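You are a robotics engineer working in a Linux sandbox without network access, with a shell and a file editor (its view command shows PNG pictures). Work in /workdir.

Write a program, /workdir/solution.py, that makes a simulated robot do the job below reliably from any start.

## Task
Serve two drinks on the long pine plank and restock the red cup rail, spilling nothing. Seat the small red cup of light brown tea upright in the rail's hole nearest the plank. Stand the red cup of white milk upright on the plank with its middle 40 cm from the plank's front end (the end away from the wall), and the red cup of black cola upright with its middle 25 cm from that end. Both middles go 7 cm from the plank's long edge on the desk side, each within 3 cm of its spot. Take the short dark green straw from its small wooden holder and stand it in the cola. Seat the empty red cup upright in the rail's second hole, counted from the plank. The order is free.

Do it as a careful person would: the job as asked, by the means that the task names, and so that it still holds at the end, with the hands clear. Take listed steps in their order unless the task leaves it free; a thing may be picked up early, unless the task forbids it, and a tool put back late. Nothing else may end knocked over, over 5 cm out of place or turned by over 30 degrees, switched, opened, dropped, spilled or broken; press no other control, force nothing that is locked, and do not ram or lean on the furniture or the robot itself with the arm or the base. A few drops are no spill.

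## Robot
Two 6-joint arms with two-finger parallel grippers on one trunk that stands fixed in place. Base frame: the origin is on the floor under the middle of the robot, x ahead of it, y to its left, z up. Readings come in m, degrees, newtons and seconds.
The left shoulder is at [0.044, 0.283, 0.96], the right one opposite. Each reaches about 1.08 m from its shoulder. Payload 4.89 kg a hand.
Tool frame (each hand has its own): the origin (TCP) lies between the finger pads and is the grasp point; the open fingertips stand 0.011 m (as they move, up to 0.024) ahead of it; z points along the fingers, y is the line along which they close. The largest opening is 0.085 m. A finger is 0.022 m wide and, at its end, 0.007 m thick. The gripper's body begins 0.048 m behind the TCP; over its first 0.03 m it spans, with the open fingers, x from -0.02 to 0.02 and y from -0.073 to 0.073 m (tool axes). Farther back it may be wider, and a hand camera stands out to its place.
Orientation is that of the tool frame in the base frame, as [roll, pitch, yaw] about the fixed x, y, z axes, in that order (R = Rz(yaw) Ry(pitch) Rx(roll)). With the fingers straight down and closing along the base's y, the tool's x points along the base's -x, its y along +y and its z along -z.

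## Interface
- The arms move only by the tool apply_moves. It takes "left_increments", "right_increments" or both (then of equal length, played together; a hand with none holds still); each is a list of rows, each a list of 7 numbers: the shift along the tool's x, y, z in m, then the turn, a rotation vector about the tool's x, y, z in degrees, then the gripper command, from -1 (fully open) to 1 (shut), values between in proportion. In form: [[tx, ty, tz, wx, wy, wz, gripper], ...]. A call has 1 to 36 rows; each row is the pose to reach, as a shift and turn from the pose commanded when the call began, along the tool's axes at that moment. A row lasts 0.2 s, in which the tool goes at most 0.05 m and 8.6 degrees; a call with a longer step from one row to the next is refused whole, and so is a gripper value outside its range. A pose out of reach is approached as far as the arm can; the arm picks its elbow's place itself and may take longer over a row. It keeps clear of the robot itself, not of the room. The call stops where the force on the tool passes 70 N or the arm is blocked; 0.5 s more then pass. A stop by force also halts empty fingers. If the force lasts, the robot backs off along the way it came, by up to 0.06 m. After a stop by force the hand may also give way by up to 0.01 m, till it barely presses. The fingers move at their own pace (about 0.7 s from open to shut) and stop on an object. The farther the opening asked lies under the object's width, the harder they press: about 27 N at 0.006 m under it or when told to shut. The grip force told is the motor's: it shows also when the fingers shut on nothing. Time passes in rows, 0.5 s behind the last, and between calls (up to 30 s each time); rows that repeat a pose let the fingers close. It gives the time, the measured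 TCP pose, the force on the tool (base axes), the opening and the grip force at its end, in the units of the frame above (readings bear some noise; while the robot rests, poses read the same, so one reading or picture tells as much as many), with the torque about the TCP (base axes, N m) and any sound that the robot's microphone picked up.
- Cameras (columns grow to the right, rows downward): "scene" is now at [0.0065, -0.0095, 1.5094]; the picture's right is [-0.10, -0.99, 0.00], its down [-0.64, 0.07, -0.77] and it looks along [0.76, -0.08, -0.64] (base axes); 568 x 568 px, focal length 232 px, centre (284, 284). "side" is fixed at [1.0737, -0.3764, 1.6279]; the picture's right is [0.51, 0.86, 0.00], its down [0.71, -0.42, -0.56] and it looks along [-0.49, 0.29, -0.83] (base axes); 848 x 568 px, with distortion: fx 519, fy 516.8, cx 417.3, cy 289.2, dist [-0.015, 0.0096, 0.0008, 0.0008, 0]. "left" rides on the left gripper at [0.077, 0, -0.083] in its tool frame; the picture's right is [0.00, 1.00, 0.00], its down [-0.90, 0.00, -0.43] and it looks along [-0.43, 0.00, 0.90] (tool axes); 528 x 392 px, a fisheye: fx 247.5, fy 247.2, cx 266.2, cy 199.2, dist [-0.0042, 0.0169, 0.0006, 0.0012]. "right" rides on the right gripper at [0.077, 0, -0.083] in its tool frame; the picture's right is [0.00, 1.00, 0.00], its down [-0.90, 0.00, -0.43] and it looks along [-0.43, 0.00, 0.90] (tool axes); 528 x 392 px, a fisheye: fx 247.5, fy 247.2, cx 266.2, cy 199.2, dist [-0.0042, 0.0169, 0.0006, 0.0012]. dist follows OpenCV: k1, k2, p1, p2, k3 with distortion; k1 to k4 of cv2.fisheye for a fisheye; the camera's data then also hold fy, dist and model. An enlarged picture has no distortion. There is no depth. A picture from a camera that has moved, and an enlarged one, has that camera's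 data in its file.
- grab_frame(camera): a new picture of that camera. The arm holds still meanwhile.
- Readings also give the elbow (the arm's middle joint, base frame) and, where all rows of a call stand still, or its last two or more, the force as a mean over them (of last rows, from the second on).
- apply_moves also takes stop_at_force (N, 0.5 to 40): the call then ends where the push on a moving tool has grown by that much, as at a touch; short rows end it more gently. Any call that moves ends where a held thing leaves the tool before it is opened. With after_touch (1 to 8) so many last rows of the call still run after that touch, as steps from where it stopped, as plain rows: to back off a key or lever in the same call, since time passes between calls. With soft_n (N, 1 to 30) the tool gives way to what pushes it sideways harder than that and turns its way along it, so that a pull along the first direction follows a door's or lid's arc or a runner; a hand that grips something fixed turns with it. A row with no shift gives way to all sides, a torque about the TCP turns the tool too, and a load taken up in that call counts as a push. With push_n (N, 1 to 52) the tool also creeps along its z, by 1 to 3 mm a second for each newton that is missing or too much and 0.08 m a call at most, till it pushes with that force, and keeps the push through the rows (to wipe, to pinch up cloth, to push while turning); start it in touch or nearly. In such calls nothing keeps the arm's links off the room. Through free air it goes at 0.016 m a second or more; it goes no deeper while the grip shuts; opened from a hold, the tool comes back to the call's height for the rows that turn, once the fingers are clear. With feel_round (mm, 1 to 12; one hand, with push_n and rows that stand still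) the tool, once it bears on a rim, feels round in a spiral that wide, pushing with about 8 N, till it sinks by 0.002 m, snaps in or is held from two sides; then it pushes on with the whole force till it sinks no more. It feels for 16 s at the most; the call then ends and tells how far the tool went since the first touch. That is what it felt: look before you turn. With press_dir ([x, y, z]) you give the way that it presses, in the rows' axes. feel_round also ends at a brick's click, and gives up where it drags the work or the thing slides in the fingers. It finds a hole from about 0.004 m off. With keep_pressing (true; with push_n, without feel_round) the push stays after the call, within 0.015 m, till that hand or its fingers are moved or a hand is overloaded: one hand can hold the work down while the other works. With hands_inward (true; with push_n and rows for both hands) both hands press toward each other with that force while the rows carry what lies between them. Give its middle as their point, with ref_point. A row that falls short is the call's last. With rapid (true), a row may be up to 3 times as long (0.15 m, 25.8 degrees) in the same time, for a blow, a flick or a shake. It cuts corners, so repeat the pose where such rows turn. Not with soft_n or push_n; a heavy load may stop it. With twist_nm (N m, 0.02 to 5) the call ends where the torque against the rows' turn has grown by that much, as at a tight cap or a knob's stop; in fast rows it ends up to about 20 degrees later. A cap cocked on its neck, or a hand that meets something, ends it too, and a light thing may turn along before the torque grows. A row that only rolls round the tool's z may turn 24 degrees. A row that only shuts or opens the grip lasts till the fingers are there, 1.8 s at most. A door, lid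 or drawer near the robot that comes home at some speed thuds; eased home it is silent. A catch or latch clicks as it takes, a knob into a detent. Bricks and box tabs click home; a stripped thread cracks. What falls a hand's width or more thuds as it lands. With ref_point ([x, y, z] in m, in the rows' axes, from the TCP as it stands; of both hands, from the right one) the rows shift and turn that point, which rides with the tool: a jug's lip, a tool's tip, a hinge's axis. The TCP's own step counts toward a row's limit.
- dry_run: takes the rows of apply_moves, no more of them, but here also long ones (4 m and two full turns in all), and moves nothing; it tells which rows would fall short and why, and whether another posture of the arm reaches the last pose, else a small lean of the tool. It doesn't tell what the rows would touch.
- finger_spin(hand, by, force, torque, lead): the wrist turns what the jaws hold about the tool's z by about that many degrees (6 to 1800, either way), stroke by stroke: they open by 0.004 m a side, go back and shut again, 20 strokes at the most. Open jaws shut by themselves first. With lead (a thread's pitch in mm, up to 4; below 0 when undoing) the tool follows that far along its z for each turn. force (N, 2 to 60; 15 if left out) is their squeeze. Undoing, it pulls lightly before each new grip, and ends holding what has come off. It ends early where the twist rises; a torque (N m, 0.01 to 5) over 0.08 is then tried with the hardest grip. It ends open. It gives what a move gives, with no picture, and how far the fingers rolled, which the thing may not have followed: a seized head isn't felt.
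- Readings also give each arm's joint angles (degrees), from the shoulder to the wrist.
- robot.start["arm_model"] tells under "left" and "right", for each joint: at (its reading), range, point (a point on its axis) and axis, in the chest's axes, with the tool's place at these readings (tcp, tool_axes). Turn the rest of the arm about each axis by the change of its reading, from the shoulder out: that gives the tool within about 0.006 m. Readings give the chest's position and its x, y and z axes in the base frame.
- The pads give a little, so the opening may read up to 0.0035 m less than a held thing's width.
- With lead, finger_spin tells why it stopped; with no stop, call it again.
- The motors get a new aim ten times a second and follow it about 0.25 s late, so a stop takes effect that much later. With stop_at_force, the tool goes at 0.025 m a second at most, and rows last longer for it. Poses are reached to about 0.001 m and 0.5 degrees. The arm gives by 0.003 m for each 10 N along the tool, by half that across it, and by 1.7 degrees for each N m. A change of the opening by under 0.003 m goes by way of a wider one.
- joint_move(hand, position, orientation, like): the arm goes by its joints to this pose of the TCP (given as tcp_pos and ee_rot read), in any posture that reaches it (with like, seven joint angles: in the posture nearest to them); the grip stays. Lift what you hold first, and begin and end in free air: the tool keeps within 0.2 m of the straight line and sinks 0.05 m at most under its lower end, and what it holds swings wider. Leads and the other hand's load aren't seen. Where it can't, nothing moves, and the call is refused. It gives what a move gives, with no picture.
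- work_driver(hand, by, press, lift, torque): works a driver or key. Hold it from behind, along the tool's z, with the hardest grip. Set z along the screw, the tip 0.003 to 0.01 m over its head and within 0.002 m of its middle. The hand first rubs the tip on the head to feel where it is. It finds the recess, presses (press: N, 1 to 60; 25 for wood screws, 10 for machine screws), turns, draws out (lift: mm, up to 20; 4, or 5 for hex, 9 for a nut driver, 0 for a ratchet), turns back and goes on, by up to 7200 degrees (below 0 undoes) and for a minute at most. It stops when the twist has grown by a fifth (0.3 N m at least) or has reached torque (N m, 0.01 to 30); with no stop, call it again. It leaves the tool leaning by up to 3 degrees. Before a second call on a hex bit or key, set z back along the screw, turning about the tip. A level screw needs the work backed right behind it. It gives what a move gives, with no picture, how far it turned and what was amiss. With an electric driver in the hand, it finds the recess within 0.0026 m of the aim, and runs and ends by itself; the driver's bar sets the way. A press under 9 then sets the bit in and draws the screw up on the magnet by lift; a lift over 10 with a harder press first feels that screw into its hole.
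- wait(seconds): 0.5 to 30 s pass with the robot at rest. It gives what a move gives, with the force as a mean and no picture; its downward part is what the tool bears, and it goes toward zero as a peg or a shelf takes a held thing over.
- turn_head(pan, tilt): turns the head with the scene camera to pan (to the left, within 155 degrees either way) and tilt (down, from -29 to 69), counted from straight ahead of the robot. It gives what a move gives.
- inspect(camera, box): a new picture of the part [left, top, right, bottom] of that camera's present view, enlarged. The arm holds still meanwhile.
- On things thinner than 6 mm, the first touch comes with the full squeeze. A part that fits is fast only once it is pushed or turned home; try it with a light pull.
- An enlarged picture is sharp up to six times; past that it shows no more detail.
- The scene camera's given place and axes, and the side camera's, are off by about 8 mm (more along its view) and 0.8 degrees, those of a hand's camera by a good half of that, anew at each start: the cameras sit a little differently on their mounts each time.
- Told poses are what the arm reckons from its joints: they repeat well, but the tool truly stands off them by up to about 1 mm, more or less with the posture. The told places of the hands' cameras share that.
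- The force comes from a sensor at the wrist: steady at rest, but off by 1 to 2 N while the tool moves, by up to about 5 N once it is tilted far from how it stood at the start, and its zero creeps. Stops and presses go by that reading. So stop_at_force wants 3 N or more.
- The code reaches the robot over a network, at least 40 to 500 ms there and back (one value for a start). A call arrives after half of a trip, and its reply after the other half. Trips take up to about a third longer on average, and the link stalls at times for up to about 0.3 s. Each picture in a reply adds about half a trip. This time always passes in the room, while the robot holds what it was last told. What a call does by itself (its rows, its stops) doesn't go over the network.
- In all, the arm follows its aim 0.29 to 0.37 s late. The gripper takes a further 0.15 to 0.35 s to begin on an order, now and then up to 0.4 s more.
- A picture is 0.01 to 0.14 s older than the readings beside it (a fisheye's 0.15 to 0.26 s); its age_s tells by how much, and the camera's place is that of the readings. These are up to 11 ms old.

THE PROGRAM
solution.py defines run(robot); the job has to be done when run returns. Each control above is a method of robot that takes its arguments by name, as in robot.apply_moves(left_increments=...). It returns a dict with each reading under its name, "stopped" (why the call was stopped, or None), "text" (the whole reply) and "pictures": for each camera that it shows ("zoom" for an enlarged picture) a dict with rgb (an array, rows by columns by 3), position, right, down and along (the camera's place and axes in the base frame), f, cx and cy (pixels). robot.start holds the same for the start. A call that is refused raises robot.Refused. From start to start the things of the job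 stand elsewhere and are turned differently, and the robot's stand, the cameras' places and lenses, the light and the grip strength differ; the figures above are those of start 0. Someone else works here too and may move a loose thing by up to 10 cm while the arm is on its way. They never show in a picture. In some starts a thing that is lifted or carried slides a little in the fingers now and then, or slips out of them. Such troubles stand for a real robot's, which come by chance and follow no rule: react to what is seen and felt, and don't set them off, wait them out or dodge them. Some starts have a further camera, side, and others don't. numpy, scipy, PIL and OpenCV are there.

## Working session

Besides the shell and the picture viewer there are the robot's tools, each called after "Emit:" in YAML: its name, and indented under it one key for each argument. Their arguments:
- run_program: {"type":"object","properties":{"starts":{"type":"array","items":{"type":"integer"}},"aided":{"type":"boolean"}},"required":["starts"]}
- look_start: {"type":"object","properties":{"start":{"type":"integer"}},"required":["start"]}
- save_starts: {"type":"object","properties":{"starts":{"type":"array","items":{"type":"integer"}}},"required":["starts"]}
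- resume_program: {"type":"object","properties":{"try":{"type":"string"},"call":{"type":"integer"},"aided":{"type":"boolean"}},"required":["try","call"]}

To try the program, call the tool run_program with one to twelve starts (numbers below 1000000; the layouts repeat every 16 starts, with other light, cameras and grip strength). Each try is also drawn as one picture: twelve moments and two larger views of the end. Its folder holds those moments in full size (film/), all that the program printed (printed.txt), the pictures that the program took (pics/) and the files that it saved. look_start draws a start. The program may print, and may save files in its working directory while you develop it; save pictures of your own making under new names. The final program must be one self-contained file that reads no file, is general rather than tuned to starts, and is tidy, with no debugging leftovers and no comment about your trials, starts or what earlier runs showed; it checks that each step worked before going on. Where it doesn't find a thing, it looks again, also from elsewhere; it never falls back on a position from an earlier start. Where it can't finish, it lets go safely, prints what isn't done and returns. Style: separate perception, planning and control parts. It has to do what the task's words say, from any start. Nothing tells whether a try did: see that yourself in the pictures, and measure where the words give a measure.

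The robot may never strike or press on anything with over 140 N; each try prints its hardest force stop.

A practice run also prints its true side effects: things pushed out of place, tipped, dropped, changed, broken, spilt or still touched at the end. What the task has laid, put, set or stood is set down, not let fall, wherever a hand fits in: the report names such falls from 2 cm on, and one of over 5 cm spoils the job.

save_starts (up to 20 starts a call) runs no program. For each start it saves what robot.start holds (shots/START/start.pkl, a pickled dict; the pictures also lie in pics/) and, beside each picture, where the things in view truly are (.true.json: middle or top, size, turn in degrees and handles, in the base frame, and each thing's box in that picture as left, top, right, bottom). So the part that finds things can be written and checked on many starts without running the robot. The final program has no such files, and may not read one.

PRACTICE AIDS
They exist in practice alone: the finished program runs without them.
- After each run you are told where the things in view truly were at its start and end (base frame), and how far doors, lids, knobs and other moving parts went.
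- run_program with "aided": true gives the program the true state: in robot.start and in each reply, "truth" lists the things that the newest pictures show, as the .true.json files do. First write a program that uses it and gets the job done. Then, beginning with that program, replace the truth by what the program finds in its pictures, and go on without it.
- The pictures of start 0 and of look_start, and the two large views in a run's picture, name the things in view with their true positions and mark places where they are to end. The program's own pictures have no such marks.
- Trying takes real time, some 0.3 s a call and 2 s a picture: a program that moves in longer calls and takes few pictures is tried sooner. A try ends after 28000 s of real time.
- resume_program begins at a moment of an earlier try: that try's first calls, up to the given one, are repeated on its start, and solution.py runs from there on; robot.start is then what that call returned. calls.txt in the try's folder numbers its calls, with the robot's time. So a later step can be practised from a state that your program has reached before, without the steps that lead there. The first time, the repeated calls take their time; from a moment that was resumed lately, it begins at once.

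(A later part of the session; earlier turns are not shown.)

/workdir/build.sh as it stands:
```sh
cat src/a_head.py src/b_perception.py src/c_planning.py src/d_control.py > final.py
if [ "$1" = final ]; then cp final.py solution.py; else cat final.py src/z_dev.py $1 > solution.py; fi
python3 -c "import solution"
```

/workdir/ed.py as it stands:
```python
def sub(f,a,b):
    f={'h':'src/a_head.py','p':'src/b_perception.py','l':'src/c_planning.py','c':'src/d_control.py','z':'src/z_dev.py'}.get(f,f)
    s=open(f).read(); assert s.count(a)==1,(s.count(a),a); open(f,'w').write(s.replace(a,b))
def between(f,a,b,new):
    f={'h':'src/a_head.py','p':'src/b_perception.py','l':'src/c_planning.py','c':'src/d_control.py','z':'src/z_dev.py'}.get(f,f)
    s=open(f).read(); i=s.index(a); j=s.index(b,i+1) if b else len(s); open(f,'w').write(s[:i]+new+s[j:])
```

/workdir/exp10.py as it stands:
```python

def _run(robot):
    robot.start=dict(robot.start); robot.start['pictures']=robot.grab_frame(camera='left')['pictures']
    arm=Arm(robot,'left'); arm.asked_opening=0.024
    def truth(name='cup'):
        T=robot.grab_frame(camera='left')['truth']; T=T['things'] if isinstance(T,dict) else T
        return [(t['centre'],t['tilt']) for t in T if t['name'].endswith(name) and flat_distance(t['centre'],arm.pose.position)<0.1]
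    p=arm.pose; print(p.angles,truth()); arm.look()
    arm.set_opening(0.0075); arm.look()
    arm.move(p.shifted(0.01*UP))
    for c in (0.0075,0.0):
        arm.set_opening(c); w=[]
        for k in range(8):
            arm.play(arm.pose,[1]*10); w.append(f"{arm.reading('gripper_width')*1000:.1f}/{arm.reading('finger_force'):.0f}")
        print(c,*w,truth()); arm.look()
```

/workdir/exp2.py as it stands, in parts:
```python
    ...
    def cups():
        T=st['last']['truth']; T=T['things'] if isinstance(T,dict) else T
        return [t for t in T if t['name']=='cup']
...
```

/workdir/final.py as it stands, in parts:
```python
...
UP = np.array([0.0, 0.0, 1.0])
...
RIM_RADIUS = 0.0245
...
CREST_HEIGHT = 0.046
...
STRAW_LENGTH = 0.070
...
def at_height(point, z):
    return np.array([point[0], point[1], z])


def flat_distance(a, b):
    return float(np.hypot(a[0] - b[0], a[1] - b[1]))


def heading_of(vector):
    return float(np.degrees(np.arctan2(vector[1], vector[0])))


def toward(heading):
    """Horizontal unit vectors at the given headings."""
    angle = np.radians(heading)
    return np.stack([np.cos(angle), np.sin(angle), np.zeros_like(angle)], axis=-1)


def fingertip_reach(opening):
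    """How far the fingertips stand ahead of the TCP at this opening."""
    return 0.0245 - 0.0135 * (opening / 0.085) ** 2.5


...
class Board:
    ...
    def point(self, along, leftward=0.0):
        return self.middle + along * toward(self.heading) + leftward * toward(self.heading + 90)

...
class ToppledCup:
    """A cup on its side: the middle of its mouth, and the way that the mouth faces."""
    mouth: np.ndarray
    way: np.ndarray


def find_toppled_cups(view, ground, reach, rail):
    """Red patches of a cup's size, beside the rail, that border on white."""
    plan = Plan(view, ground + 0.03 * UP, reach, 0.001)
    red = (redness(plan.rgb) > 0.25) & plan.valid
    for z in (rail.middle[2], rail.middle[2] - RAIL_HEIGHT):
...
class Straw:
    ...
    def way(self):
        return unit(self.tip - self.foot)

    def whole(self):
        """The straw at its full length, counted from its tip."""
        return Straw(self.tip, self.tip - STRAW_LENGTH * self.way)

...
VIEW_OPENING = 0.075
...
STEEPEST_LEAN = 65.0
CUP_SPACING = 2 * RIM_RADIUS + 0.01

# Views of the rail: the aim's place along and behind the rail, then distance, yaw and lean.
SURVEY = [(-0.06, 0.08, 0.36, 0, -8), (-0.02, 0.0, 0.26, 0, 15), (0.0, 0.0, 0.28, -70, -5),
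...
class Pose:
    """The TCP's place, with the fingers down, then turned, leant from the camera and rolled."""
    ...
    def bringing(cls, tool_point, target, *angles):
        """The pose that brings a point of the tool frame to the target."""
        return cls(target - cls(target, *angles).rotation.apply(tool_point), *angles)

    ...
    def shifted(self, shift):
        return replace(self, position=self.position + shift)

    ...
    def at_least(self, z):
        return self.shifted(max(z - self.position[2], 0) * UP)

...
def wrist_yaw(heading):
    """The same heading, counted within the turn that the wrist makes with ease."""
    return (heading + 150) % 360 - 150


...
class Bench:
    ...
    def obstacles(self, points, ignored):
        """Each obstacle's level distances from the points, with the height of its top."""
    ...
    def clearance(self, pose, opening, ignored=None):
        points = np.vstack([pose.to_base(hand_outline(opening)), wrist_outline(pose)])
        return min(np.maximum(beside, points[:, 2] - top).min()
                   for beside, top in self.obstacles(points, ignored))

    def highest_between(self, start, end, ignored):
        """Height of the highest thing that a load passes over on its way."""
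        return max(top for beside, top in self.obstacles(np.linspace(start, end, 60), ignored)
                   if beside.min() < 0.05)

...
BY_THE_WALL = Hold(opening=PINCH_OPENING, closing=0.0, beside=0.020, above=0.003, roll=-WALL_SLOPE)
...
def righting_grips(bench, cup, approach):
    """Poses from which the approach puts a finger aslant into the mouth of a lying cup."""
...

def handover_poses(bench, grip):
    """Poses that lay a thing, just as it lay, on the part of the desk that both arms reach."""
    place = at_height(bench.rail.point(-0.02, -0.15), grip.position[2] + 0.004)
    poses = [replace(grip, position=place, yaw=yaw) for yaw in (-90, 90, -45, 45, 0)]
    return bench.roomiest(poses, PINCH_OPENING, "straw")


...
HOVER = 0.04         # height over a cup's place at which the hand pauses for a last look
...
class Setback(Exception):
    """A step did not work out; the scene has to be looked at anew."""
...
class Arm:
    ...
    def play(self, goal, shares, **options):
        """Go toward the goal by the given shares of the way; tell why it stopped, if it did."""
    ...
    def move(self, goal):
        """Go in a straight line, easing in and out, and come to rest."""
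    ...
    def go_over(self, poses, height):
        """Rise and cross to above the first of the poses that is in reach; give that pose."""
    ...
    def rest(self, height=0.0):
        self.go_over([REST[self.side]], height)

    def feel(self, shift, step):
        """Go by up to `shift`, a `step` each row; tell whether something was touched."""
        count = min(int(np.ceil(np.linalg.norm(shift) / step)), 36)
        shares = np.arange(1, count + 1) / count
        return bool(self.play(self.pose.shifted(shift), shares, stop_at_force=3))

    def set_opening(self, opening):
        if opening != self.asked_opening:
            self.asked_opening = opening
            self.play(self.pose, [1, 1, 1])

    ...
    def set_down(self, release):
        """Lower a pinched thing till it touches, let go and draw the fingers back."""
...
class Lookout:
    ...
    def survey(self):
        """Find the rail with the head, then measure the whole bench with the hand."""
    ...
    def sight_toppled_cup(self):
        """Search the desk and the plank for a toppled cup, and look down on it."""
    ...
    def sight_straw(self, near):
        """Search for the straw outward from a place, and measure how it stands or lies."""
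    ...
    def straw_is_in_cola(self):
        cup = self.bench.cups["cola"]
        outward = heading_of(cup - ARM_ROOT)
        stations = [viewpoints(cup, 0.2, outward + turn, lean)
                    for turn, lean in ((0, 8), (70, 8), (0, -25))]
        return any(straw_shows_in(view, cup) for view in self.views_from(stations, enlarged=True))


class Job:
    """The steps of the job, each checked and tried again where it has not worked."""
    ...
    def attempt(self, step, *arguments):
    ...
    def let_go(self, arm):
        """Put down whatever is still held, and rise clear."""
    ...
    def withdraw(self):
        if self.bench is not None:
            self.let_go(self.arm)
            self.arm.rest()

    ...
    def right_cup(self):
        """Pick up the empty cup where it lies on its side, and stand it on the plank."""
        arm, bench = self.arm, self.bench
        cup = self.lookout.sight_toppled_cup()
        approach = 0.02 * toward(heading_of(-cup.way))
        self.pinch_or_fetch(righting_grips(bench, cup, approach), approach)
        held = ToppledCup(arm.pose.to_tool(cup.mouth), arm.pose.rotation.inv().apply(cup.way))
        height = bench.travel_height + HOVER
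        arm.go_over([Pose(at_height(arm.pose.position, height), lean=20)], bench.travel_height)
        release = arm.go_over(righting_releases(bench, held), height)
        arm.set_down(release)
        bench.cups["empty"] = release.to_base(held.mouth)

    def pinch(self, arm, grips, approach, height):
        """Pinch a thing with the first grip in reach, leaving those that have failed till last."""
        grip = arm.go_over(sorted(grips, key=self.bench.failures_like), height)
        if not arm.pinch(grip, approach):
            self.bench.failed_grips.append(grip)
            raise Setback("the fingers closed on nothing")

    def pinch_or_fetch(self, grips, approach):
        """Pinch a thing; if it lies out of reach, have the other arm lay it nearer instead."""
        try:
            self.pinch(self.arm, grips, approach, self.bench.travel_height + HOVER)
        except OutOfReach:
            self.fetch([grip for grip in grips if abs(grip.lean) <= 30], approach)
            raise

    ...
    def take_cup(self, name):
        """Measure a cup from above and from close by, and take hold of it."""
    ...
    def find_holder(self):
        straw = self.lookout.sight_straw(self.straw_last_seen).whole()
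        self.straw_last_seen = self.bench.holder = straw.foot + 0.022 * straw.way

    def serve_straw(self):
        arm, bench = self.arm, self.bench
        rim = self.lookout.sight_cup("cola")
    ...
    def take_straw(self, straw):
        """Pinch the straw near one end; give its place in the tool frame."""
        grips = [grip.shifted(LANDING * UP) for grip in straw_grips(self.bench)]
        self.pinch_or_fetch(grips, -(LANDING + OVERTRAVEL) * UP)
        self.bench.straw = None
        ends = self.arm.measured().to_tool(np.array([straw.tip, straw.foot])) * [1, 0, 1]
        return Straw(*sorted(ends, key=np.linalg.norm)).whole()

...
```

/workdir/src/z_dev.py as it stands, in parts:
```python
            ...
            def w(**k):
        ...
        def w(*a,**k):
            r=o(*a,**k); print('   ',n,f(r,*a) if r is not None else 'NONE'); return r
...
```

View /workdir/v154.png

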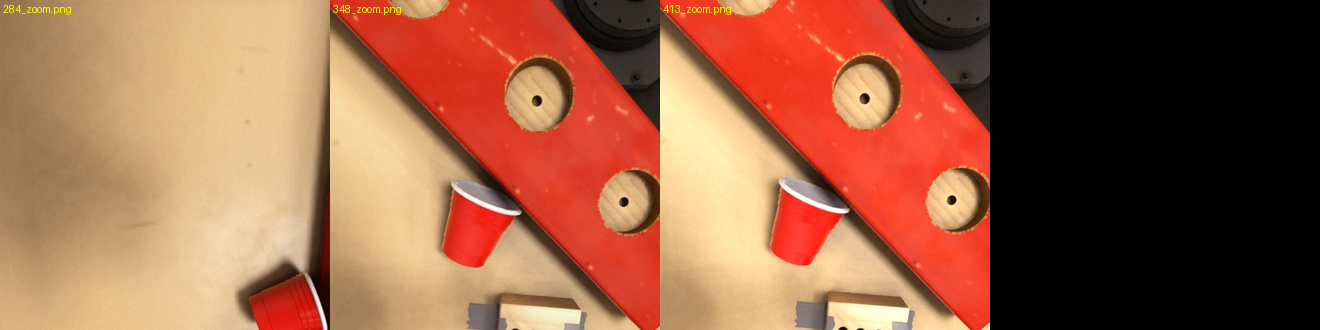

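View /workdir/v159.png

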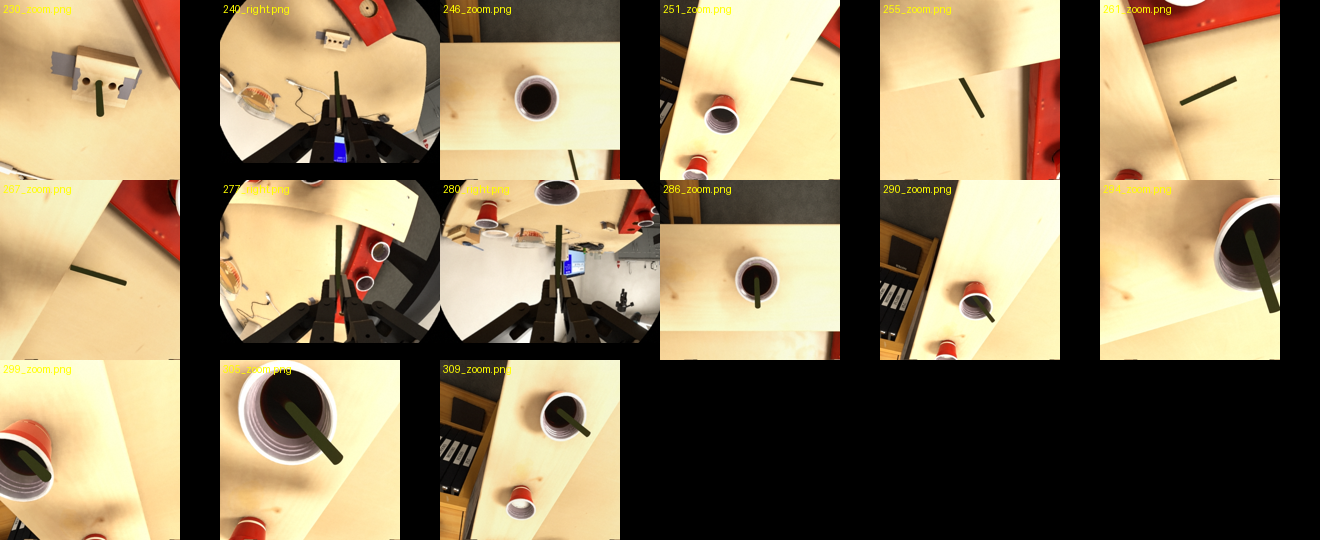

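```bash
cd /workdir && python3 - <<'EOF'
from ed import *
sub('p','''    mouth: np.ndarray
    way: np.ndarray

''','''    mouth: np.ndarray
    way: np.ndarray

    @property
    def middle(self):
        return self.mouth - CREST_HEIGHT / 2 * self.way

''')
sub('l','''CUP_SPACING = 2 * RIM_RADIUS + 0.01
''','''CUP_SPACING = 2 * RIM_RADIUS + 0.01
STROKE = 0.075      # length of the push that frees a lying cup
''')
sub('l','''    def highest_between(self''','''    def room_around(self, point):
        """Level distance from a point to the nearest thing on the desk."""
        return min(beside[0] for beside, top in self.obstacles(point[None], None)
                   if top > self.desk_height)

    def highest_between(self''')
sub('l','''def handover_poses(''','''def stroke_through(cup, start):
    return STROKE * toward(heading_of(cup.middle - start))


def freeing_poses(bench, cup):
    """Poses from which shut fingers draw a lying cup back by its rim, or roll it aside."""
    facing = heading_of(cup.way)
    starts = [cup.mouth + 0.012 * toward(facing) + 0.018 * UP,
              *(cup.middle + 0.038 * toward(facing + np.array([90, -90])))]
    poses = [Pose.bringing(fingertip_reach(0.0) * UP, start,
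                           wrist_yaw(heading_of(cup.middle - start) + turn))
             for start in starts for turn in (90, -90)
             if bench.room_around(cup.middle + 0.8 * stroke_through(cup, start)) > RIM_RADIUS]
    return [pose for pose in poses if bench.clearance(pose, 0.0) > 0.001]


def handover_poses(''')
sub('c','''        self.pinch_or_fetch(righting_grips(bench, cup, approach), approach)
''','''        grips = righting_grips(bench, cup, approach)
        if all(map(bench.failures_like, grips)):
            self.free_cup(cup)
            return
        self.pinch_or_fetch(grips, approach)
''')
sub('c','''    def pinch(self, arm, grips''','''    def free_cup(self, cup):
        """Push a lying cup gently away from whatever keeps the fingers from its mouth."""
        arm, bench = self.arm, self.bench
        starts = sorted(freeing_poses(bench, cup), key=bench.failures_like)
        start = arm.go_over(starts, bench.travel_height)
        bench.failed_grips.append(start)
        arm.set_opening(0.0)
        arm.move(start.shifted(HOVER * UP))
        if arm.feel(-HOVER * UP, 0.002) or arm.feel(stroke_through(cup, start.position), 0.002):
            raise Setback("the lying cup could not be pushed free")

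    def pinch(self, arm, grips''')
sub('c','''        straw = self.lookout.sight_straw(self.straw_last_seen)
        if flat_distance(straw.whole().foot, rim.centre) < RIM_RADIUS and straw.way[2] > 0.7:
            return
        held = self.take_straw(straw)
''','''        if bench.straw is None or flat_distance(bench.straw.tip, rim.centre) < STRAW_LENGTH:
            if self.lookout.straw_is_in_cola():
                return
        held = self.take_straw(self.lookout.sight_straw(self.straw_last_seen))
''')
EOF
cat > exp16.py <<'EOF'

def _run(robot):
    job=Job(robot); arm=job.arm
    rng=np.random.default_rng(int(robot.start['pictures']['scene']['rgb'].sum())); U=rng.uniform
    job.helper.rest(); job.lookout.survey(); bench=job.bench
    job.straw_last_seen = bench.rail.point(bench.rail.length / 2, -0.1); job.find_holder()
    for n in ('tea','milk','cola'): job.attempt(job.serve,n) or job.attempt(job.serve,n)
    xr=bench.rail.middle[0]+0.046; yp=bench.plank.middle[1]+bench.plank.width/2
    def true():
        T=robot.grab_frame(camera='right')['truth']; T=T['things'] if isinstance(T,dict) else T
        return [(round(1000*(t['centre'][0]-xr)),round(1000*(t['centre'][1]-yp)),t['tilt']) for t in T if t['name']=='cup' and t['centre'][2]<0.79]
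    of=job.free_cup
    def fc(cup):
        a=true()
        try: of(cup)
        finally:
            arm.move(arm.pose.at_least(bench.travel_height)); arm.set_opening(VIEW_OPENING)
            print('FREE facing',round(heading_of(cup.way)),'stroke',round(heading_of(cup.middle-bench.failed_grips[-1].position)),a,'->',true())
    job.free_cup=fc
    for h,yaw,p in (('rail',U(-20,20),(xr+0.15,yp+U(0.1,0.2))),('plank',90+U(-20,10),(xr+U(0.07,0.12),yp+0.2))):
        def lay():
            job.take_cup('empty')
            arm.set_down(arm.go_over([Pose.bringing(BY_THE_WALL.rim_in_tool,at_height(p,bench.desk_height+0.037),yaw,60,-11)],bench.travel_height+HOVER))
            bench.cups.pop('empty'); arm.move(arm.pose.at_least(bench.travel_height+HOVER))
        def push():
            cup=job.lookout.sight_toppled_cup(); f=heading_of(cup.way); w=toward(f)
            st=arm.go_over([Pose.bringing(0.0245*UP,at_height(cup.mouth-0.065*w,bench.desk_height+0.008),wrist_yaw(f+t)) for t in((90,-90) if h=='plank' else (-90,90))],bench.travel_height)
            arm.set_opening(0.0); arm.move(st)
            k,edge=(0,xr) if h=='rail' else (1,yp)
            d=(cup.mouth[k]-edge-0.0245*abs(w[1-k]))/abs(w[k])+0.008
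            for _ in range(3): arm.feel(d/3*w,0.003)
        if not ((job.attempt(lay) or job.attempt(lay)) and job.attempt(push)): print('COULD NOT SET UP',h)
        for n in range(4):
            if job.attempt(job.serve,'empty'): print('SERVED',h,'try',n); break
        else: print('FAILED',h); break
    job.withdraw()
EOF
sh build.sh exp16.py
```

```text
(no output)
```

Emit:
run_program:
  starts: [3,5,8,12]
  aided: true

```text
start 3: the program ran to its end; ended at 777 s after 545 calls; force stops 0; side effects: none; picture: runs/049_start3/film.png
truly, at the start (base frame, m): blue-marked cup middle [0.543, -0.176, 0.832], turned 10.0 degrees; fourth cup rail hole top [0.467, -0.065, 0.775], turned -90.0 degrees; cup middle [0.469, 0.028, 0.799], turned 10.0 degrees; serving plank top [0.7, -0.18, 0.808], turned -90.0 degrees; cup middle [0.463, 0.116, 0.799], turned -40.0 degrees; short stirring straw middle [0.571, 0.225, 0.791], turned -50.0 degrees; cup middle [0.643, 0.068, 0.774], turned -80.0 degrees; third cup rail hole top [0.469, 0.028, 0.775], turned -90.0 degrees; straw holder middle [0.568, 0.229, 0.764], turned -50.0 degrees; tripod head knob middle [0.973, -0.332, 0.803], turned to 0.0 degrees (shut 0.0, open 270.0); tripod head plate middle [0.996, -0.395, 0.833], turned to 0.0 degrees (shut 0.0, open 180.0); usb connector middle [0.788, 0.253, 0.755], turned -74.0 degrees; tripod head middle [0.985, -0.374, 0.815], turned -94.0 degrees; barrel connector middle [0.792, 0.298, 0.755], turned -115.0 degrees
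truly, at the end (base frame, m): blue-marked cup middle [0.468, -0.064, 0.799], turned 12.0 degrees; fourth cup rail hole top [0.467, -0.065, 0.775], turned -90.0 degrees; cup middle [0.801, -0.181, 0.832], turned 11.0 degrees; serving plank top [0.7, -0.18, 0.808], turned -90.0 degrees; cup middle [0.652, -0.181, 0.832], turned -39.0 degrees; short stirring straw middle [0.571, 0.225, 0.791], turned -50.0 degrees; cup middle [0.469, 0.027, 0.799], turned -50.0 degrees; third cup rail hole top [0.469, 0.028, 0.775], turned -90.0 degrees
truly, parts that move: tripod head knob turns from 0 (shut) to 270 (open) degrees: 0 at the start, 0 to 0 on the way, 0 at the end; tripod head plate turns from 0 (shut) to 180 (open) degrees: 0 at the start, 0 to 0 on the way, 0 at the end
#160 268s _run>lay>set_down>move (664.6 31.0 861.4) w8.8 f43.3 F[1.4, 0.2, -1.4] J[37, 50, 0, 97, 202, 126, 11] STOP stopped in row 9 (right hand): th
Setback: a move was stopped: stopped in row 9 (right hand): the arm was blocked (forearm on something outside); the commanded pose is now the measured
#161 272s _run>let_go>feel (668.9 30.7 866.0) w8.8 f43.6 F[1.7, 0.5, -1.1] J[37, 51, 0, 96, 203, 126, 11] STOP stopped in row 13 (right hand): the arm
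#189 324s _run>lay>set_down>move (664.2 29.9 861.0) w8.0 f44.2 F[1.8, 0.6, -1.5] J[37, 50, 0, 97, 202, 125, 11] STOP stopped in row 9 (right hand): th
Setback: a move was stopped: stopped in row 9 (right hand): the arm was blocked (forearm on something outside); the commanded pose is now the measured
#190 328s _run>let_go>feel (669.3 28.8 865.5) w8.0 f44.3 F[1.5, 0.3, -1.1] J[36, 51, 0, 97, 203, 125, 11] STOP stopped in row 12 (right hand): the arm
COULD NOT SET UP rail
Setback: the empty cup is not standing anywhere in view.
Setback: no clear pose is in reach.
Setback: the empty cup is not standing anywhere in view.
SERVED rail try 2
#418 638s _run>lay>set_down>feel (613.1 76.8 815.6) w8.8 f43.5 F[0.1, 2.5, -1.0] J[15, 50, 0, 102, 182, 34, -68] STOP stopped in row 12 (right hand): 
Setback: no toppled cup is in view.
COULD NOT SET UP plank
Setback: no toppled cup is in view.
SERVED plank try 0

start 5: the program ran to its end; ended at 910 s after 566 calls; force stops 0; side effects: none; picture: runs/049_start5/film.png
truly, at the start (base frame, m): blue-marked cup middle [0.603, -0.192, 0.832], turned 4.0 degrees; fourth cup rail hole top [0.517, -0.115, 0.775], turned -90.0 degrees; cup middle [0.519, -0.022, 0.799], turned 10.0 degrees; serving plank top [0.75, -0.23, 0.808], turned -90.0 degrees; cup middle [0.513, 0.066, 0.799], turned -40.0 degrees; short stirring straw middle [0.621, 0.175, 0.791], turned -50.0 degrees; cup middle [0.73, 0.02, 0.774], turned -90.0 degrees; third cup rail hole top [0.519, -0.022, 0.775], turned -90.0 degrees; straw holder middle [0.618, 0.179, 0.764], turned -50.0 degrees; usb connector middle [0.838, 0.203, 0.755], turned -74.0 degrees; barrel connector middle [0.842, 0.248, 0.755], turned -115.0 degrees
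truly, at the end (base frame, m): blue-marked cup middle [0.518, -0.114, 0.799], turned 8.0 degrees; fourth cup rail hole top [0.517, -0.115, 0.775], turned -90.0 degrees; cup middle [0.851, -0.229, 0.832], turned 12.0 degrees; serving plank top [0.75, -0.23, 0.808], turned -90.0 degrees; cup middle [0.701, -0.229, 0.832], turned -39.0 degrees; short stirring straw middle [0.621, 0.175, 0.791], turned -50.0 degrees; cup middle [0.52, -0.022, 0.799], turned -141.0 degrees; third cup rail hole top [0.519, -0.022, 0.775], turned -90.0 degrees
truly, parts that move: tripod head knob turns from 0 (shut) to 270 (open) degrees: 0 at the start, 0 to 0 on the way, 0 at the end; tripod head plate turns from 0 (shut) to 180 (open) degrees: 0 at the start, 0 to 0 on the way, 0 at the end
#158 290s _run>lay>set_down>move (709.7 10.6 866.4) w8.4 f27.3 F[3.1, 0.9, 0.4] J[30, 50, 0, 97, 206, 114, 1] STOP stopped in row 9 (right hand): the 
Setback: a move was stopped: stopped in row 9 (right hand): the arm was blocked (forearm on something outside); the commanded pose is now the measured
#159 294s _run>let_go>feel (712.9 9.6 871.5) w8.4 f27.4 F[2.7, 0.9, 0.3] J[30, 51, 0, 96, 207, 114, 1] STOP stopped in row 12 (right hand): the arm wa
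Setback: the empty cup is not standing anywhere in view.
COULD NOT SET UP rail
SERVED rail try 0
#291 508s _run>lay>set_down>move (656.7 40.8 832.4) w8.0 f27.7 F[2.3, 2.3, 2.3] J[14, 50, 0, 104, 202, 47, -44] STOP stopped in row 9 (right hand): th
Setback: a move was stopped: stopped in row 9 (right hand): the arm was blocked (forearm on something outside); the commanded pose is now the measured
#292 511s _run>let_go>feel (658.5 41.0 846.0) w8.0 f27.6 F[2.0, 2.5, 2.1] J[14, 49, 0, 104, 202, 47, -44] STOP stopped in row 6 (right hand): the arm 
Setback: the empty cup is not standing anywhere in view.
COULD NOT SET UP plank
Setback: no clear pose is in reach.
Setback: the empty cup is not standing anywhere in view.
#454 724s serve>serve_cup>right_cup>move (668.3 14.3 929.6) w0.0 f22.8 F[0.3, 0.5, -1.3] J[34, 58, 0, 35, 66, 121, -45] STOP stopped in row 6 (right h
Setback: a move was stopped: stopped in row 6 (right hand): the held thing left the tool; the commanded pose is now the measured one.
Setback: the empty cup is not standing anywhere in view.
SERVED plank try 2

start 8: the program ran to its end; ended at 819 s after 657 calls; force stops 0; side effects: none; picture: runs/049_start8/film.png
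truly, at the start (base frame, m): blue-marked cup middle [0.633, -0.154, 0.832], turned 148.0 degrees; fourth cup rail hole top [0.567, -0.065, 0.775], turned -90.0 degrees; cup middle [0.569, 0.028, 0.799], turned 10.0 degrees; serving plank top [0.8, -0.18, 0.808], turned -90.0 degrees; cup middle [0.563, 0.116, 0.799], turned -40.0 degrees; short stirring straw middle [0.671, 0.225, 0.791], turned -50.0 degrees; cup middle [0.72, 0.084, 0.774], turned -58.0 degrees; third cup rail hole top [0.569, 0.028, 0.775], turned -90.0 degrees; straw holder middle [0.668, 0.229, 0.764], turned -50.0 degrees
truly, at the end (base frame, m): blue-marked cup middle [0.567, -0.067, 0.799], turned 147.0 degrees; fourth cup rail hole top [0.567, -0.065, 0.775], turned -90.0 degrees; cup middle [0.902, -0.179, 0.832], turned 12.0 degrees; serving plank top [0.8, -0.18, 0.808], turned -90.0 degrees; cup middle [0.752, -0.18, 0.832], turned -38.0 degrees; short stirring straw middle [0.671, 0.225, 0.791], turned -50.0 degrees; cup middle [0.569, 0.028, 0.799], turned 54.0 degrees; third cup rail hole top [0.569, 0.028, 0.775], turned -90.0 degrees
truly, parts that move: tripod head knob turns from 0 (shut) to 270 (open) degrees: 0 at the start, 0 to 0 on the way, 0 at the end; tripod head plate turns from 0 (shut) to 180 (open) degrees: 0 at the start, 0 to 0 on the way, 0 at the end; hole punch lever turns from 0 (shut) to 20 (open) degrees: -0 at the start, -0 to -0 on the way, -0 at the end
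#167 245s _run>lay>set_down>move (771.4 74.9 837.6) w8.8 f35.4 F[0.3, 0.2, -2.4] J[37, 64, 0, 67, 179, 135, 22] STOP stopped in row 11 (right hand): t
Setback: a move was stopped: stopped in row 11 (right hand): the arm was blocked (forearm on something outside); the commanded pose is now the measure
#168 250s _run>let_go>feel (776.1 85.9 823.3) w8.8 f35.4 F[-0.3, 0.3, -2.6] J[37, 67, 0, 64, 180, 135, 22] STOP stopped in row 20 (right hand): the ar
Setback: the empty cup is not standing anywhere in view.
COULD NOT SET UP rail
Setback: no clear pose is in reach.
Setback: the empty cup is not standing anywhere in view.
SERVED rail try 1
#430 543s _run>lay>set_down>move (692.3 89.5 831.4) w8.4 f34.3 F[3.1, 1.0, 0.4] J[17, 54, 0, 93, 195, 47, -43] STOP stopped in row 9 (right hand): the
Setback: a move was stopped: stopped in row 9 (right hand): the arm was blocked (forearm on something outside); the commanded pose is now the measured
#431 545s _run>let_go>feel (695.4 89.7 834.5) w8.4 f35.0 F[3.5, -0.1, -0.2] J[17, 54, 0, 92, 196, 47, -43] STOP stopped in row 7 (right hand): the arm
#432 547s _run>let_go>set_opening (695.3 89.7 833.6) w24.0 f0.0 F[3.1, 0.5, 0.1] J[17, 54, 0, 92, 196, 47, -43]  EXTRA [('the right forearm leant on s
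#433 549s _run>let_go>move (695.7 89.2 923.8) w24.0 f0.0 F[3.3, 0.4, 0.1] J[17, 45, 0, 93, 187, 47, -43]  EXTRA [('the right forearm leant on somethin
#458 588s _run>lay>set_down>move (694.1 89.5 847.7) w8.4 f35.3 F[3.5, 0.6, -0.5] J[17, 53, 0, 93, 195, 46, -43] STOP stopped in row 9 (right hand): th
Setback: a move was stopped: stopped in row 9 (right hand): the arm was blocked (forearm on something outside); the commanded pose is now the measured
#459 592s _run>let_go>feel (696.1 89.4 850.8) w8.4 f35.1 F[2.9, 1.1, 0.2] J[17, 53, 0, 93, 196, 47, -43] STOP stopped in row 12 (right hand): the arm 
COULD NOT SET UP plank
Setback: the empty cup is not standing anywhere in view.
FREE facing 118 stroke -62 [(77, 267, 79)] -> [(103, 203, 79)]
Setback: the empty cup is not standing anywhere in view.
SERVED plank try 2

start 12: the program ran to its end; ended at 752 s after 510 calls; force stops 0; side effects: none; picture: runs/049_start12/film.png
truly, at the start (base frame, m): blue-marked cup middle [0.587, -0.209, 0.832], turned -142.0 degrees; fourth cup rail hole top [0.517, -0.065, 0.775], turned -90.0 degrees; cup middle [0.519, 0.028, 0.799], turned 10.0 degrees; serving plank top [0.75, -0.18, 0.808], turned -90.0 degrees; cup middle [0.513, 0.116, 0.799], turned -40.0 degrees; short stirring straw middle [0.621, 0.225, 0.791], turned -50.0 degrees; cup middle [0.68, 0.082, 0.774], turned 46.0 degrees; third cup rail hole top [0.519, 0.028, 0.775], turned -90.0 degrees; straw holder middle [0.618, 0.229, 0.764], turned -50.0 degrees; usb connector middle [0.838, 0.253, 0.755], turned -74.0 degrees; barrel connector middle [0.842, 0.298, 0.755], turned -115.0 degrees
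truly, at the end (base frame, m): blue-marked cup middle [0.517, -0.065, 0.799], turned -142.0 degrees; fourth cup rail hole top [0.517, -0.065, 0.775], turned -90.0 degrees; cup middle [0.852, -0.18, 0.832], turned 12.0 degrees; serving plank top [0.75, -0.18, 0.808], turned -90.0 degrees; cup middle [0.702, -0.18, 0.832], turned -38.0 degrees; short stirring straw middle [0.621, 0.225, 0.791], turned -50.0 degrees; cup middle [0.518, 0.028, 0.799], turned -136.0 degrees; third cup rail hole top [0.519, 0.028, 0.775], turned -90.0 degrees
truly, parts that move: tripod head plate turns from 0 (shut) to 180 (open) degrees: 0 at the start, 0 to 0 on the way, 0 at the end; tripod head knob turns from 0 (shut) to 270 (open) degrees: 0 at the start, 0 to 0 on the way, 0 at the end
#159 270s _run>lay>set_down>feel (714.1 111.5 809.7) w8.8 f25.6 F[-2.7, -0.5, 1.2] J[41, 64, 0, 71, 182, 136, 24] STOP stopped in row 13 (right hand):
#160 272s _run>lay>set_down>set_opening (714.0 110.9 807.7) w23.5 f0.1 F[-2.2, -0.2, 1.1] J[41, 64, 0, 72, 181, 136, 24]  EXTRA [('the right forearm l
#161 274s _run>lay>set_down>move (700.1 112.2 826.9) w23.5 f0.1 F[-1.6, -0.2, 1.6] J[43, 63, 0, 73, 185, 139, 24] STOP stopped in row 6 (right hand): 
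Setback: a move was stopped: stopped in row 6 (right hand): the arm was blocked; the commanded pose is now the measured one.
Setback: the empty cup is not standing anywhere in view.
COULD NOT SET UP rail
SERVED rail try 0
#296 469s _run>lay>set_down>move (631.7 86.1 837.7) w8.4 f25.2 F[-2.3, 1.8, 1.1] J[17, 50, 0, 101, 195, 41, -51] STOP stopped in row 10 (right hand): 
Setback: a move was stopped: stopped in row 10 (right hand): the arm was blocked (forearm on something outside); the commanded pose is now the measure
#297 472s _run>let_go>feel (633.2 84.3 840.3) w8.4 f25.6 F[-1.8, 1.1, 0.4] J[17, 50, 0, 101, 195, 41, -51] STOP stopped in row 11 (right hand): the ar
Setback: the empty cup is not standing anywhere in view.
COULD NOT SET UP plank
Setback: no clear pose is in reach.
Setback: the empty cup is not standing anywhere in view.
SERVED plank try 1
```

```bash
cd /workdir && grep -h "blocked\|leant" runs/049_*/trace.txt | awk '{print $3}' | cut -d'>' -f1,2 | sort | uniq -c; grep -l "right_cup\|toppl" exp*.py | tr '\n' ' '; cat $(grep -l "right_cup\|toppl\|cups.pop" exp[0-9].py exp10.py | tail -1); cat > exp17.py <<'EOF'


_dev=run
def run(robot):
    st=dict(robot.start); st['pictures']={s:robot.grab_frame(camera=s)['pictures'][s] for s in('left','right')}
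    class P:
        start=st; Refused=robot.Refused
        def __getattr__(s,n): return getattr(robot,n)
    def fh(s): s.bench.holder=s.bench.rail.point(0.146,-0.103)-0.01*UP
    Job.find_holder=fh
    _dev(P())
EOF
sh build.sh exp17.py
```

```text
     12 _run>lay
     10 _run>let_go
      9 move
exp16.py exp8.py exp9.py 
def _run(robot):
    job=Job(robot); arm=job.arm
    job.helper.rest(); job.lookout.survey(); bench=job.bench
    job.straw_last_seen = bench.rail.point(bench.rail.length / 2, -0.1); job.find_holder()
    rng=np.random.default_rng(int(abs(arm.mount[0])*1e8))
    for n in ('tea','milk','cola'): job.attempt(job.serve,n) or job.attempt(job.serve,n)
    def truth(name):
        T=robot.grab_frame(camera='right')['truth']; T=T['things'] if isinstance(T,dict) else T
        return [(t['centre'],t['tilt']) for t in T if t['name'].endswith(name) and t['centre'][2]<0.79]
    o=job.lookout.sight_toppled_cup
    def spy():
        c=o(); print('seen',np.round(c.mouth-0.0235*c.way,3),round(heading_of(c.way)),truth('cup'))
        return c
    job.lookout.sight_toppled_cup=spy
    for k in range(2):
        if not (job.attempt(job.take_cup,'empty') or job.attempt(job.take_cup,'empty')): break
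        h=rng.uniform(30,38); q=ARM_ROOT+0.84*toward(h)
        arm.move(arm.go_over((Pose(at_height(q,0.86),h+rng.uniform(-40,40),55) for _ in range(9)),0.95))
        arm.set_opening(0.03); arm.play(arm.pose,[1]*10); job.let_go(arm)
        for n in range(4):
            if job.attempt(job.serve,'empty'): print('CUP RECOVERED',k,'try',n); break
        else: print('CUP FAILED',k); break
    try:
        job.take_straw(job.lookout.sight_straw(job.straw_last_seen))
        h=rng.uniform(32,40); q=ARM_ROOT+0.95*toward(h)
        arm.move(arm.go_over([Pose(at_height(q,0.86),h,40)],0.97)); arm.set_opening(0.03); arm.play(arm.pose,[1]*10); job.let_go(arm)
    except Setback as e: print('drop',e); return
    for n in range(4):
        if job.attempt(job.serve,'straw'): print('STRAW RECOVERED try',n); break
    job.withdraw()
```

Emit:
resume_program:
  try: "048_start154"
  call: 550
  aided: true

```text
start 154: the program ran to its end; ended at 1238 s after 204 calls; force stops 0; side effects: none; picture: runs/050_start154/film.png
truly, at the start (base frame, m): blue-marked cup middle [0.603, -0.131, 0.832], turned 95.0 degrees; fourth cup rail hole top [0.517, -0.065, 0.775], turned -90.0 degrees; cup middle [0.519, 0.028, 0.799], turned 10.0 degrees; serving plank top [0.75, -0.18, 0.808], turned -90.0 degrees; cup middle [0.513, 0.116, 0.799], turned -40.0 degrees; short stirring straw middle [0.621, 0.225, 0.791], turned -50.0 degrees; cup middle [0.752, 0.062, 0.774], turned 93.0 degrees; third cup rail hole top [0.519, 0.028, 0.775], turned -90.0 degrees; straw holder middle [0.618, 0.229, 0.764], turned -50.0 degrees
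truly, at the end (base frame, m): blue-marked cup middle [0.518, -0.065, 0.799], turned 94.0 degrees; fourth cup rail hole top [0.517, -0.065, 0.775], turned -90.0 degrees; cup middle [0.852, -0.18, 0.832], turned 12.0 degrees; serving plank top [0.75, -0.18, 0.808], turned -90.0 degrees; cup middle [0.702, -0.18, 0.832], turned -38.0 degrees; short stirring straw middle [0.699, -0.187, 0.843], turned -47.0 degrees; cup middle [0.519, 0.027, 0.799], turned -177.0 degrees; third cup rail hole top [0.519, 0.028, 0.775], turned -90.0 degrees
truly, parts that move: tripod head knob turns from 0 (shut) to 270 (open) degrees: 0 at the start, 0 to 0 on the way, 0 at the end; tripod head plate turns from 0 (shut) to 180 (open) degrees: 0 at the start, 0 to 0 on the way, 0 at the end
Setback: the milk cup already stands on the spot.
Setback: the lying cup could not be pushed free.
Setback: the empty cup is not standing anywhere in view.
All done.
```

```bash
cd /workdir && grep "free_cup>feel\|pinch>feel" runs/050_start154/trace.txt | cut -c1-210; python3 - <<'EOF'
from ed import *
between('exp16.py',"    for h,yaw,p in","        def push():","""    for h in ('rail','plank'):
        def lay():
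            job.take_cup('empty')
            yaw=0 if h=='rail' else 80
            ps=(Pose(np.array([xr+U(0.08,0.25),yp+U(0.1,0.25),z]),yaw+U(-20,20),55) for z in np.linspace(0.82,0.9,400))
            arm.move(arm.go_over((p for p in ps if bench.clearance(p,0.03,'empty')>0.02),0.97))
            arm.set_opening(0.03); arm.play(arm.pose,[1]*10); job.let_go(arm); bench.cups.pop('empty')
""")
sub('exp16.py',"""            st=arm.go_over([Pose.bringing(0.0245*UP,at_height(cup.mouth-0.065*w,bench.desk_height+0.008),wrist_yaw(f+t)) for t in((90,-90) if h=='plank' else (-90,90))],bench.travel_height)
            arm.set_opening(0.0); arm.move(st)
            k,edge=(0,xr) if h=='rail' else (1,yp)
            d=(cup.mouth[k]-edge-0.0245*abs(w[1-k]))/abs(w[k])+0.008
""","""            d=min([(cup.mouth[k]-e-0.0245*abs(w[1-k]))/-w[k]+0.008 for k,e in((0,xr),(1,yp)) if w[k]<-0.1]+[9])
            if d>0.3: raise Setback(f'faces {f:.0f}')
            ps=[Pose.bringing(0.0245*UP,at_height(cup.mouth-0.065*w,bench.desk_height+0.008),wrist_yaw(f+t)) for t in(90,-90)]
            st=arm.go_over([p for p in ps if min(bench.clearance(p.shifted(s*d*w),0.0) for s in np.linspace(0,1,9))>0.003],bench.travel_height)
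            arm.set_opening(0.0); arm.move(st)
""")
EOF
sh build.sh exp16.py
```

```text
#59 989s serve_cup>right_cup>free_cup>feel (561.8 131.6 815.7) w0.0 f25.1 F[0.5, 1.3, 0.6] J[37, 44, 0, 76, 121, 90, -71]  
#60 995s serve_cup>right_cup>free_cup>feel (604.3 145.3 816.1) w0.0 f25.1 F[0.7, 0.9, 1.0] J[36, 49, 0, 67, 116, 90, -72] STOP stopped in row 23 (right hand): the force on the tool changed by as mu 
#139 1106s pinch_or_fetch>pinch>pinch>feel (605.4 166.2 786.7) w24.3 f0.0 F[0.3, 1.2, 0.5] J[38, 52, 0, 67, 124, 93, 37]  
```

Emit:
run_program:
  starts: [3,9,11,12]
  aided: true

```text
start 3: the program ran to its end; ended at 575 s after 375 calls; force stops 0; side effects: none; picture: runs/051_start3/film.png
truly, at the start (base frame, m): blue-marked cup middle [0.543, -0.176, 0.832], turned 10.0 degrees; fourth cup rail hole top [0.467, -0.065, 0.775], turned -90.0 degrees; cup middle [0.469, 0.028, 0.799], turned 10.0 degrees; serving plank top [0.7, -0.18, 0.808], turned -90.0 degrees; cup middle [0.463, 0.116, 0.799], turned -40.0 degrees; short stirring straw middle [0.571, 0.225, 0.791], turned -50.0 degrees; cup middle [0.643, 0.068, 0.774], turned -80.0 degrees; third cup rail hole top [0.469, 0.028, 0.775], turned -90.0 degrees; straw holder middle [0.568, 0.229, 0.764], turned -50.0 degrees; tripod head knob middle [0.973, -0.332, 0.803], turned to 0.0 degrees (shut 0.0, open 270.0); tripod head plate middle [0.996, -0.395, 0.833], turned to 0.0 degrees (shut 0.0, open 180.0); usb connector middle [0.788, 0.253, 0.755], turned -74.0 degrees; tripod head middle [0.985, -0.374, 0.815], turned -94.0 degrees; barrel connector middle [0.792, 0.298, 0.755], turned -115.0 degrees
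truly, at the end (base frame, m): blue-marked cup middle [0.467, -0.066, 0.799], turned 11.0 degrees; fourth cup rail hole top [0.467, -0.065, 0.775], turned -90.0 degrees; cup middle [0.801, -0.181, 0.832], turned 12.0 degrees; serving plank top [0.7, -0.18, 0.808], turned -90.0 degrees; cup middle [0.651, -0.181, 0.832], turned -39.0 degrees; short stirring straw middle [0.571, 0.225, 0.791], turned -50.0 degrees; cup middle [0.469, 0.028, 0.799], turned -72.0 degrees; third cup rail hole top [0.469, 0.028, 0.775], turned -90.0 degrees
truly, parts that move: tripod head knob turns from 0 (shut) to 270 (open) degrees: 0 at the start, 0 to 0 on the way, 0 at the end; tripod head plate turns from 0 (shut) to 180 (open) degrees: 0 at the start, 0 to 0 on the way, 0 at the end
Setback: no toppled cup is in view.
COULD NOT SET UP rail
Setback: no toppled cup is in view.
SERVED rail try 0
Setback: faces -38.
COULD NOT SET UP plank
SERVED plank try 0

start 9: the program ran to its end; ended at 636 s after 555 calls; force stops 0; side effects: none; picture: runs/051_start9/film.png
truly, at the start (base frame, m): blue-marked cup middle [0.537, -0.159, 0.832], turned -142.0 degrees; fourth cup rail hole top [0.467, -0.015, 0.775], turned -90.0 degrees; cup middle [0.469, 0.078, 0.799], turned 10.0 degrees; serving plank top [0.7, -0.13, 0.808], turned -90.0 degrees; cup middle [0.463, 0.166, 0.799], turned -40.0 degrees; short stirring straw middle [0.571, 0.275, 0.791], turned -50.0 degrees; cup middle [0.694, 0.112, 0.774], turned -129.0 degrees; third cup rail hole top [0.469, 0.078, 0.775], turned -90.0 degrees; straw holder middle [0.568, 0.279, 0.764], turned -50.0 degrees; usb connector middle [0.788, 0.303, 0.755], turned -74.0 degrees; barrel connector middle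 [0.792, 0.348, 0.755], turned -115.0 degrees
truly, at the end (base frame, m): blue-marked cup middle [0.467, -0.017, 0.799], turned -142.0 degrees; fourth cup rail hole top [0.467, -0.015, 0.775], turned -90.0 degrees; cup middle [0.802, -0.13, 0.832], turned 12.0 degrees; serving plank top [0.7, -0.13, 0.808], turned -90.0 degrees; cup middle [0.652, -0.13, 0.832], turned -39.0 degrees; short stirring straw middle [0.571, 0.275, 0.791], turned -50.0 degrees; cup middle [0.469, 0.077, 0.799], turned 91.0 degrees; third cup rail hole top [0.469, 0.078, 0.775], turned -90.0 degrees
truly, parts that move: tripod head knob turns from 0 (shut) to 270 (open) degrees: 0 at the start, 0 to 0 on the way, 0 at the end; tripod head plate turns from 0 (shut) to 180 (open) degrees: 0 at the start, 0 to 0 on the way, 0 at the end
Setback: no toppled cup is in view.
COULD NOT SET UP rail
Setback: no toppled cup is in view.
Setback: the empty cup is not seen under the hand.
SERVED rail try 1
Setback: no toppled cup is in view.
COULD NOT SET UP plank
Setback: no toppled cup is in view.
SERVED plank try 0

start 11: the program ran to its end; ended at 489 s after 310 calls; force stops 0; side effects: none; picture: runs/051_start11/film.png
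truly, at the start (base frame, m): blue-marked cup middle [0.552, -0.151, 0.832], turned 0.0 degrees; fourth cup rail hole top [0.467, -0.065, 0.775], turned -90.0 degrees; cup middle [0.469, 0.028, 0.799], turned 10.0 degrees; serving plank top [0.7, -0.18, 0.808], turned -90.0 degrees; cup middle [0.463, 0.116, 0.799], turned -40.0 degrees; short stirring straw middle [0.571, 0.225, 0.791], turned -50.0 degrees; cup middle [0.626, 0.055, 0.774], turned 26.0 degrees; third cup rail hole top [0.469, 0.028, 0.775], turned -90.0 degrees; straw holder middle [0.568, 0.229, 0.764], turned -50.0 degrees; usb connector middle [0.788, 0.253, 0.755], turned -74.0 degrees; barrel connector middle [0.792, 0.298, 0.755], turned -115.0 degrees
truly, at the end (base frame, m): blue-marked cup middle [0.467, -0.066, 0.799], turned 0.0 degrees; fourth cup rail hole top [0.467, -0.065, 0.775], turned -90.0 degrees; cup middle [0.802, -0.181, 0.832], turned 11.0 degrees; serving plank top [0.7, -0.18, 0.808], turned -90.0 degrees; cup middle [0.652, -0.181, 0.832], turned -39.0 degrees; short stirring straw middle [0.571, 0.225, 0.791], turned -50.0 degrees; cup middle [0.66, -0.085, 0.77], turned 30.0 degrees; third cup rail hole top [0.469, 0.028, 0.775], turned -90.0 degrees; measuring spoon middle [1.044, -0.119, 0.859], turned 86.0 degrees; spoon rest middle [1.042, -0.171, 0.834], turned -107.0 degrees; straw holder middle [0.568, 0.229, 0.764], turned -50.0 degrees; usb connector middle [0.788, 0.253, 0.755], turned -74.0 degrees; foam bowl middle [1.06, -0.006, 0.773], turned -90.0 degrees; tripod head knob middle [0.973, -0.332, 0.803], turned to 0.0 degrees (shut 0.0, open 270.0); barrel connector middle [0.792, 0.298, 0.755], turned -115.0 degrees; glass bowl middle [1.015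, 0.203, 0.793], turned -90.0 degrees
truly, parts that move: tripod head knob turns from 0 (shut) to 270 (open) degrees: 0 at the start, 0 to 0 on the way, 0 at the end; tripod head plate turns from 0 (shut) to 180 (open) degrees: 0 at the start, 0 to 0 on the way, 0 at the end
Setback: no clear pose is in reach.
COULD NOT SET UP rail
SERVED rail try 0
CRASH Traceback (most recent call last):
<run_path>.OutOfReach: no clear pose is in reach

During handling of the above exception, another exception occurred:

Traceback (most recent call last):
IndexError: list index out of range

start 12: the program ran to its end; ended at 529 s after 329 calls; force stops 0; side effects: none; picture: runs/051_start12/film.png
truly, at the start (base frame, m): blue-marked cup middle [0.587, -0.209, 0.832], turned -142.0 degrees; fourth cup rail hole top [0.517, -0.065, 0.775], turned -90.0 degrees; cup middle [0.519, 0.028, 0.799], turned 10.0 degrees; serving plank top [0.75, -0.18, 0.808], turned -90.0 degrees; cup middle [0.513, 0.116, 0.799], turned -40.0 degrees; short stirring straw middle [0.621, 0.225, 0.791], turned -50.0 degrees; cup middle [0.68, 0.082, 0.774], turned 46.0 degrees; third cup rail hole top [0.519, 0.028, 0.775], turned -90.0 degrees; straw holder middle [0.618, 0.229, 0.764], turned -50.0 degrees; usb connector middle [0.838, 0.253, 0.755], turned -74.0 degrees; barrel connector middle [0.842, 0.298, 0.755], turned -115.0 degrees
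truly, at the end (base frame, m): blue-marked cup middle [0.517, -0.066, 0.799], turned -142.0 degrees; fourth cup rail hole top [0.517, -0.065, 0.775], turned -90.0 degrees; cup middle [0.852, -0.18, 0.832], turned 11.0 degrees; serving plank top [0.75, -0.18, 0.808], turned -90.0 degrees; cup middle [0.702, -0.179, 0.832], turned -37.0 degrees; short stirring straw middle [0.621, 0.225, 0.791], turned -50.0 degrees; cup middle [0.864, -0.079, 0.77], turned -153.0 degrees; third cup rail hole top [0.519, 0.028, 0.775], turned -90.0 degrees; measuring spoon middle [1.094, -0.119, 0.859], turned 86.0 degrees; spoon rest middle [1.092, -0.171, 0.834], turned -107.0 degrees; foam bowl middle [1.11, -0.006, 0.773], turned -90.0 degrees; tripod head knob middle [1.023, -0.332, 0.803], turned to 0.0 degrees (shut 0.0, open 270.0); dowel middle [1.123, -0.282, 0.79], turned -112.0 degrees; tripod head middle [1.035, -0.374, 0.815], turned -94.0 degrees; tripod head plate middle [1.046, -0.395, 0.833], turned to 0.0 degrees (shut 0.0, open 180.0); glass bowl middle [1.065, 0.203, 0.793], turned -90.0 degrees
truly, parts that move: tripod head plate turns from 0 (shut) to 180 (open) degrees: 0 at the start, 0 to 0 on the way, 0 at the end; tripod head knob turns from 0 (shut) to 270 (open) degrees: 0 at the start, 0 to 0 on the way, 0 at the end
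Setback: no clear pose is in reach.
COULD NOT SET UP rail
SERVED rail try 0
CRASH Traceback (most recent call last):
<run_path>.OutOfReach: no clear pose is in reach

During handling of the above exception, another exception occurred:

Traceback (most recent call last):
IndexError: list index out of range
```

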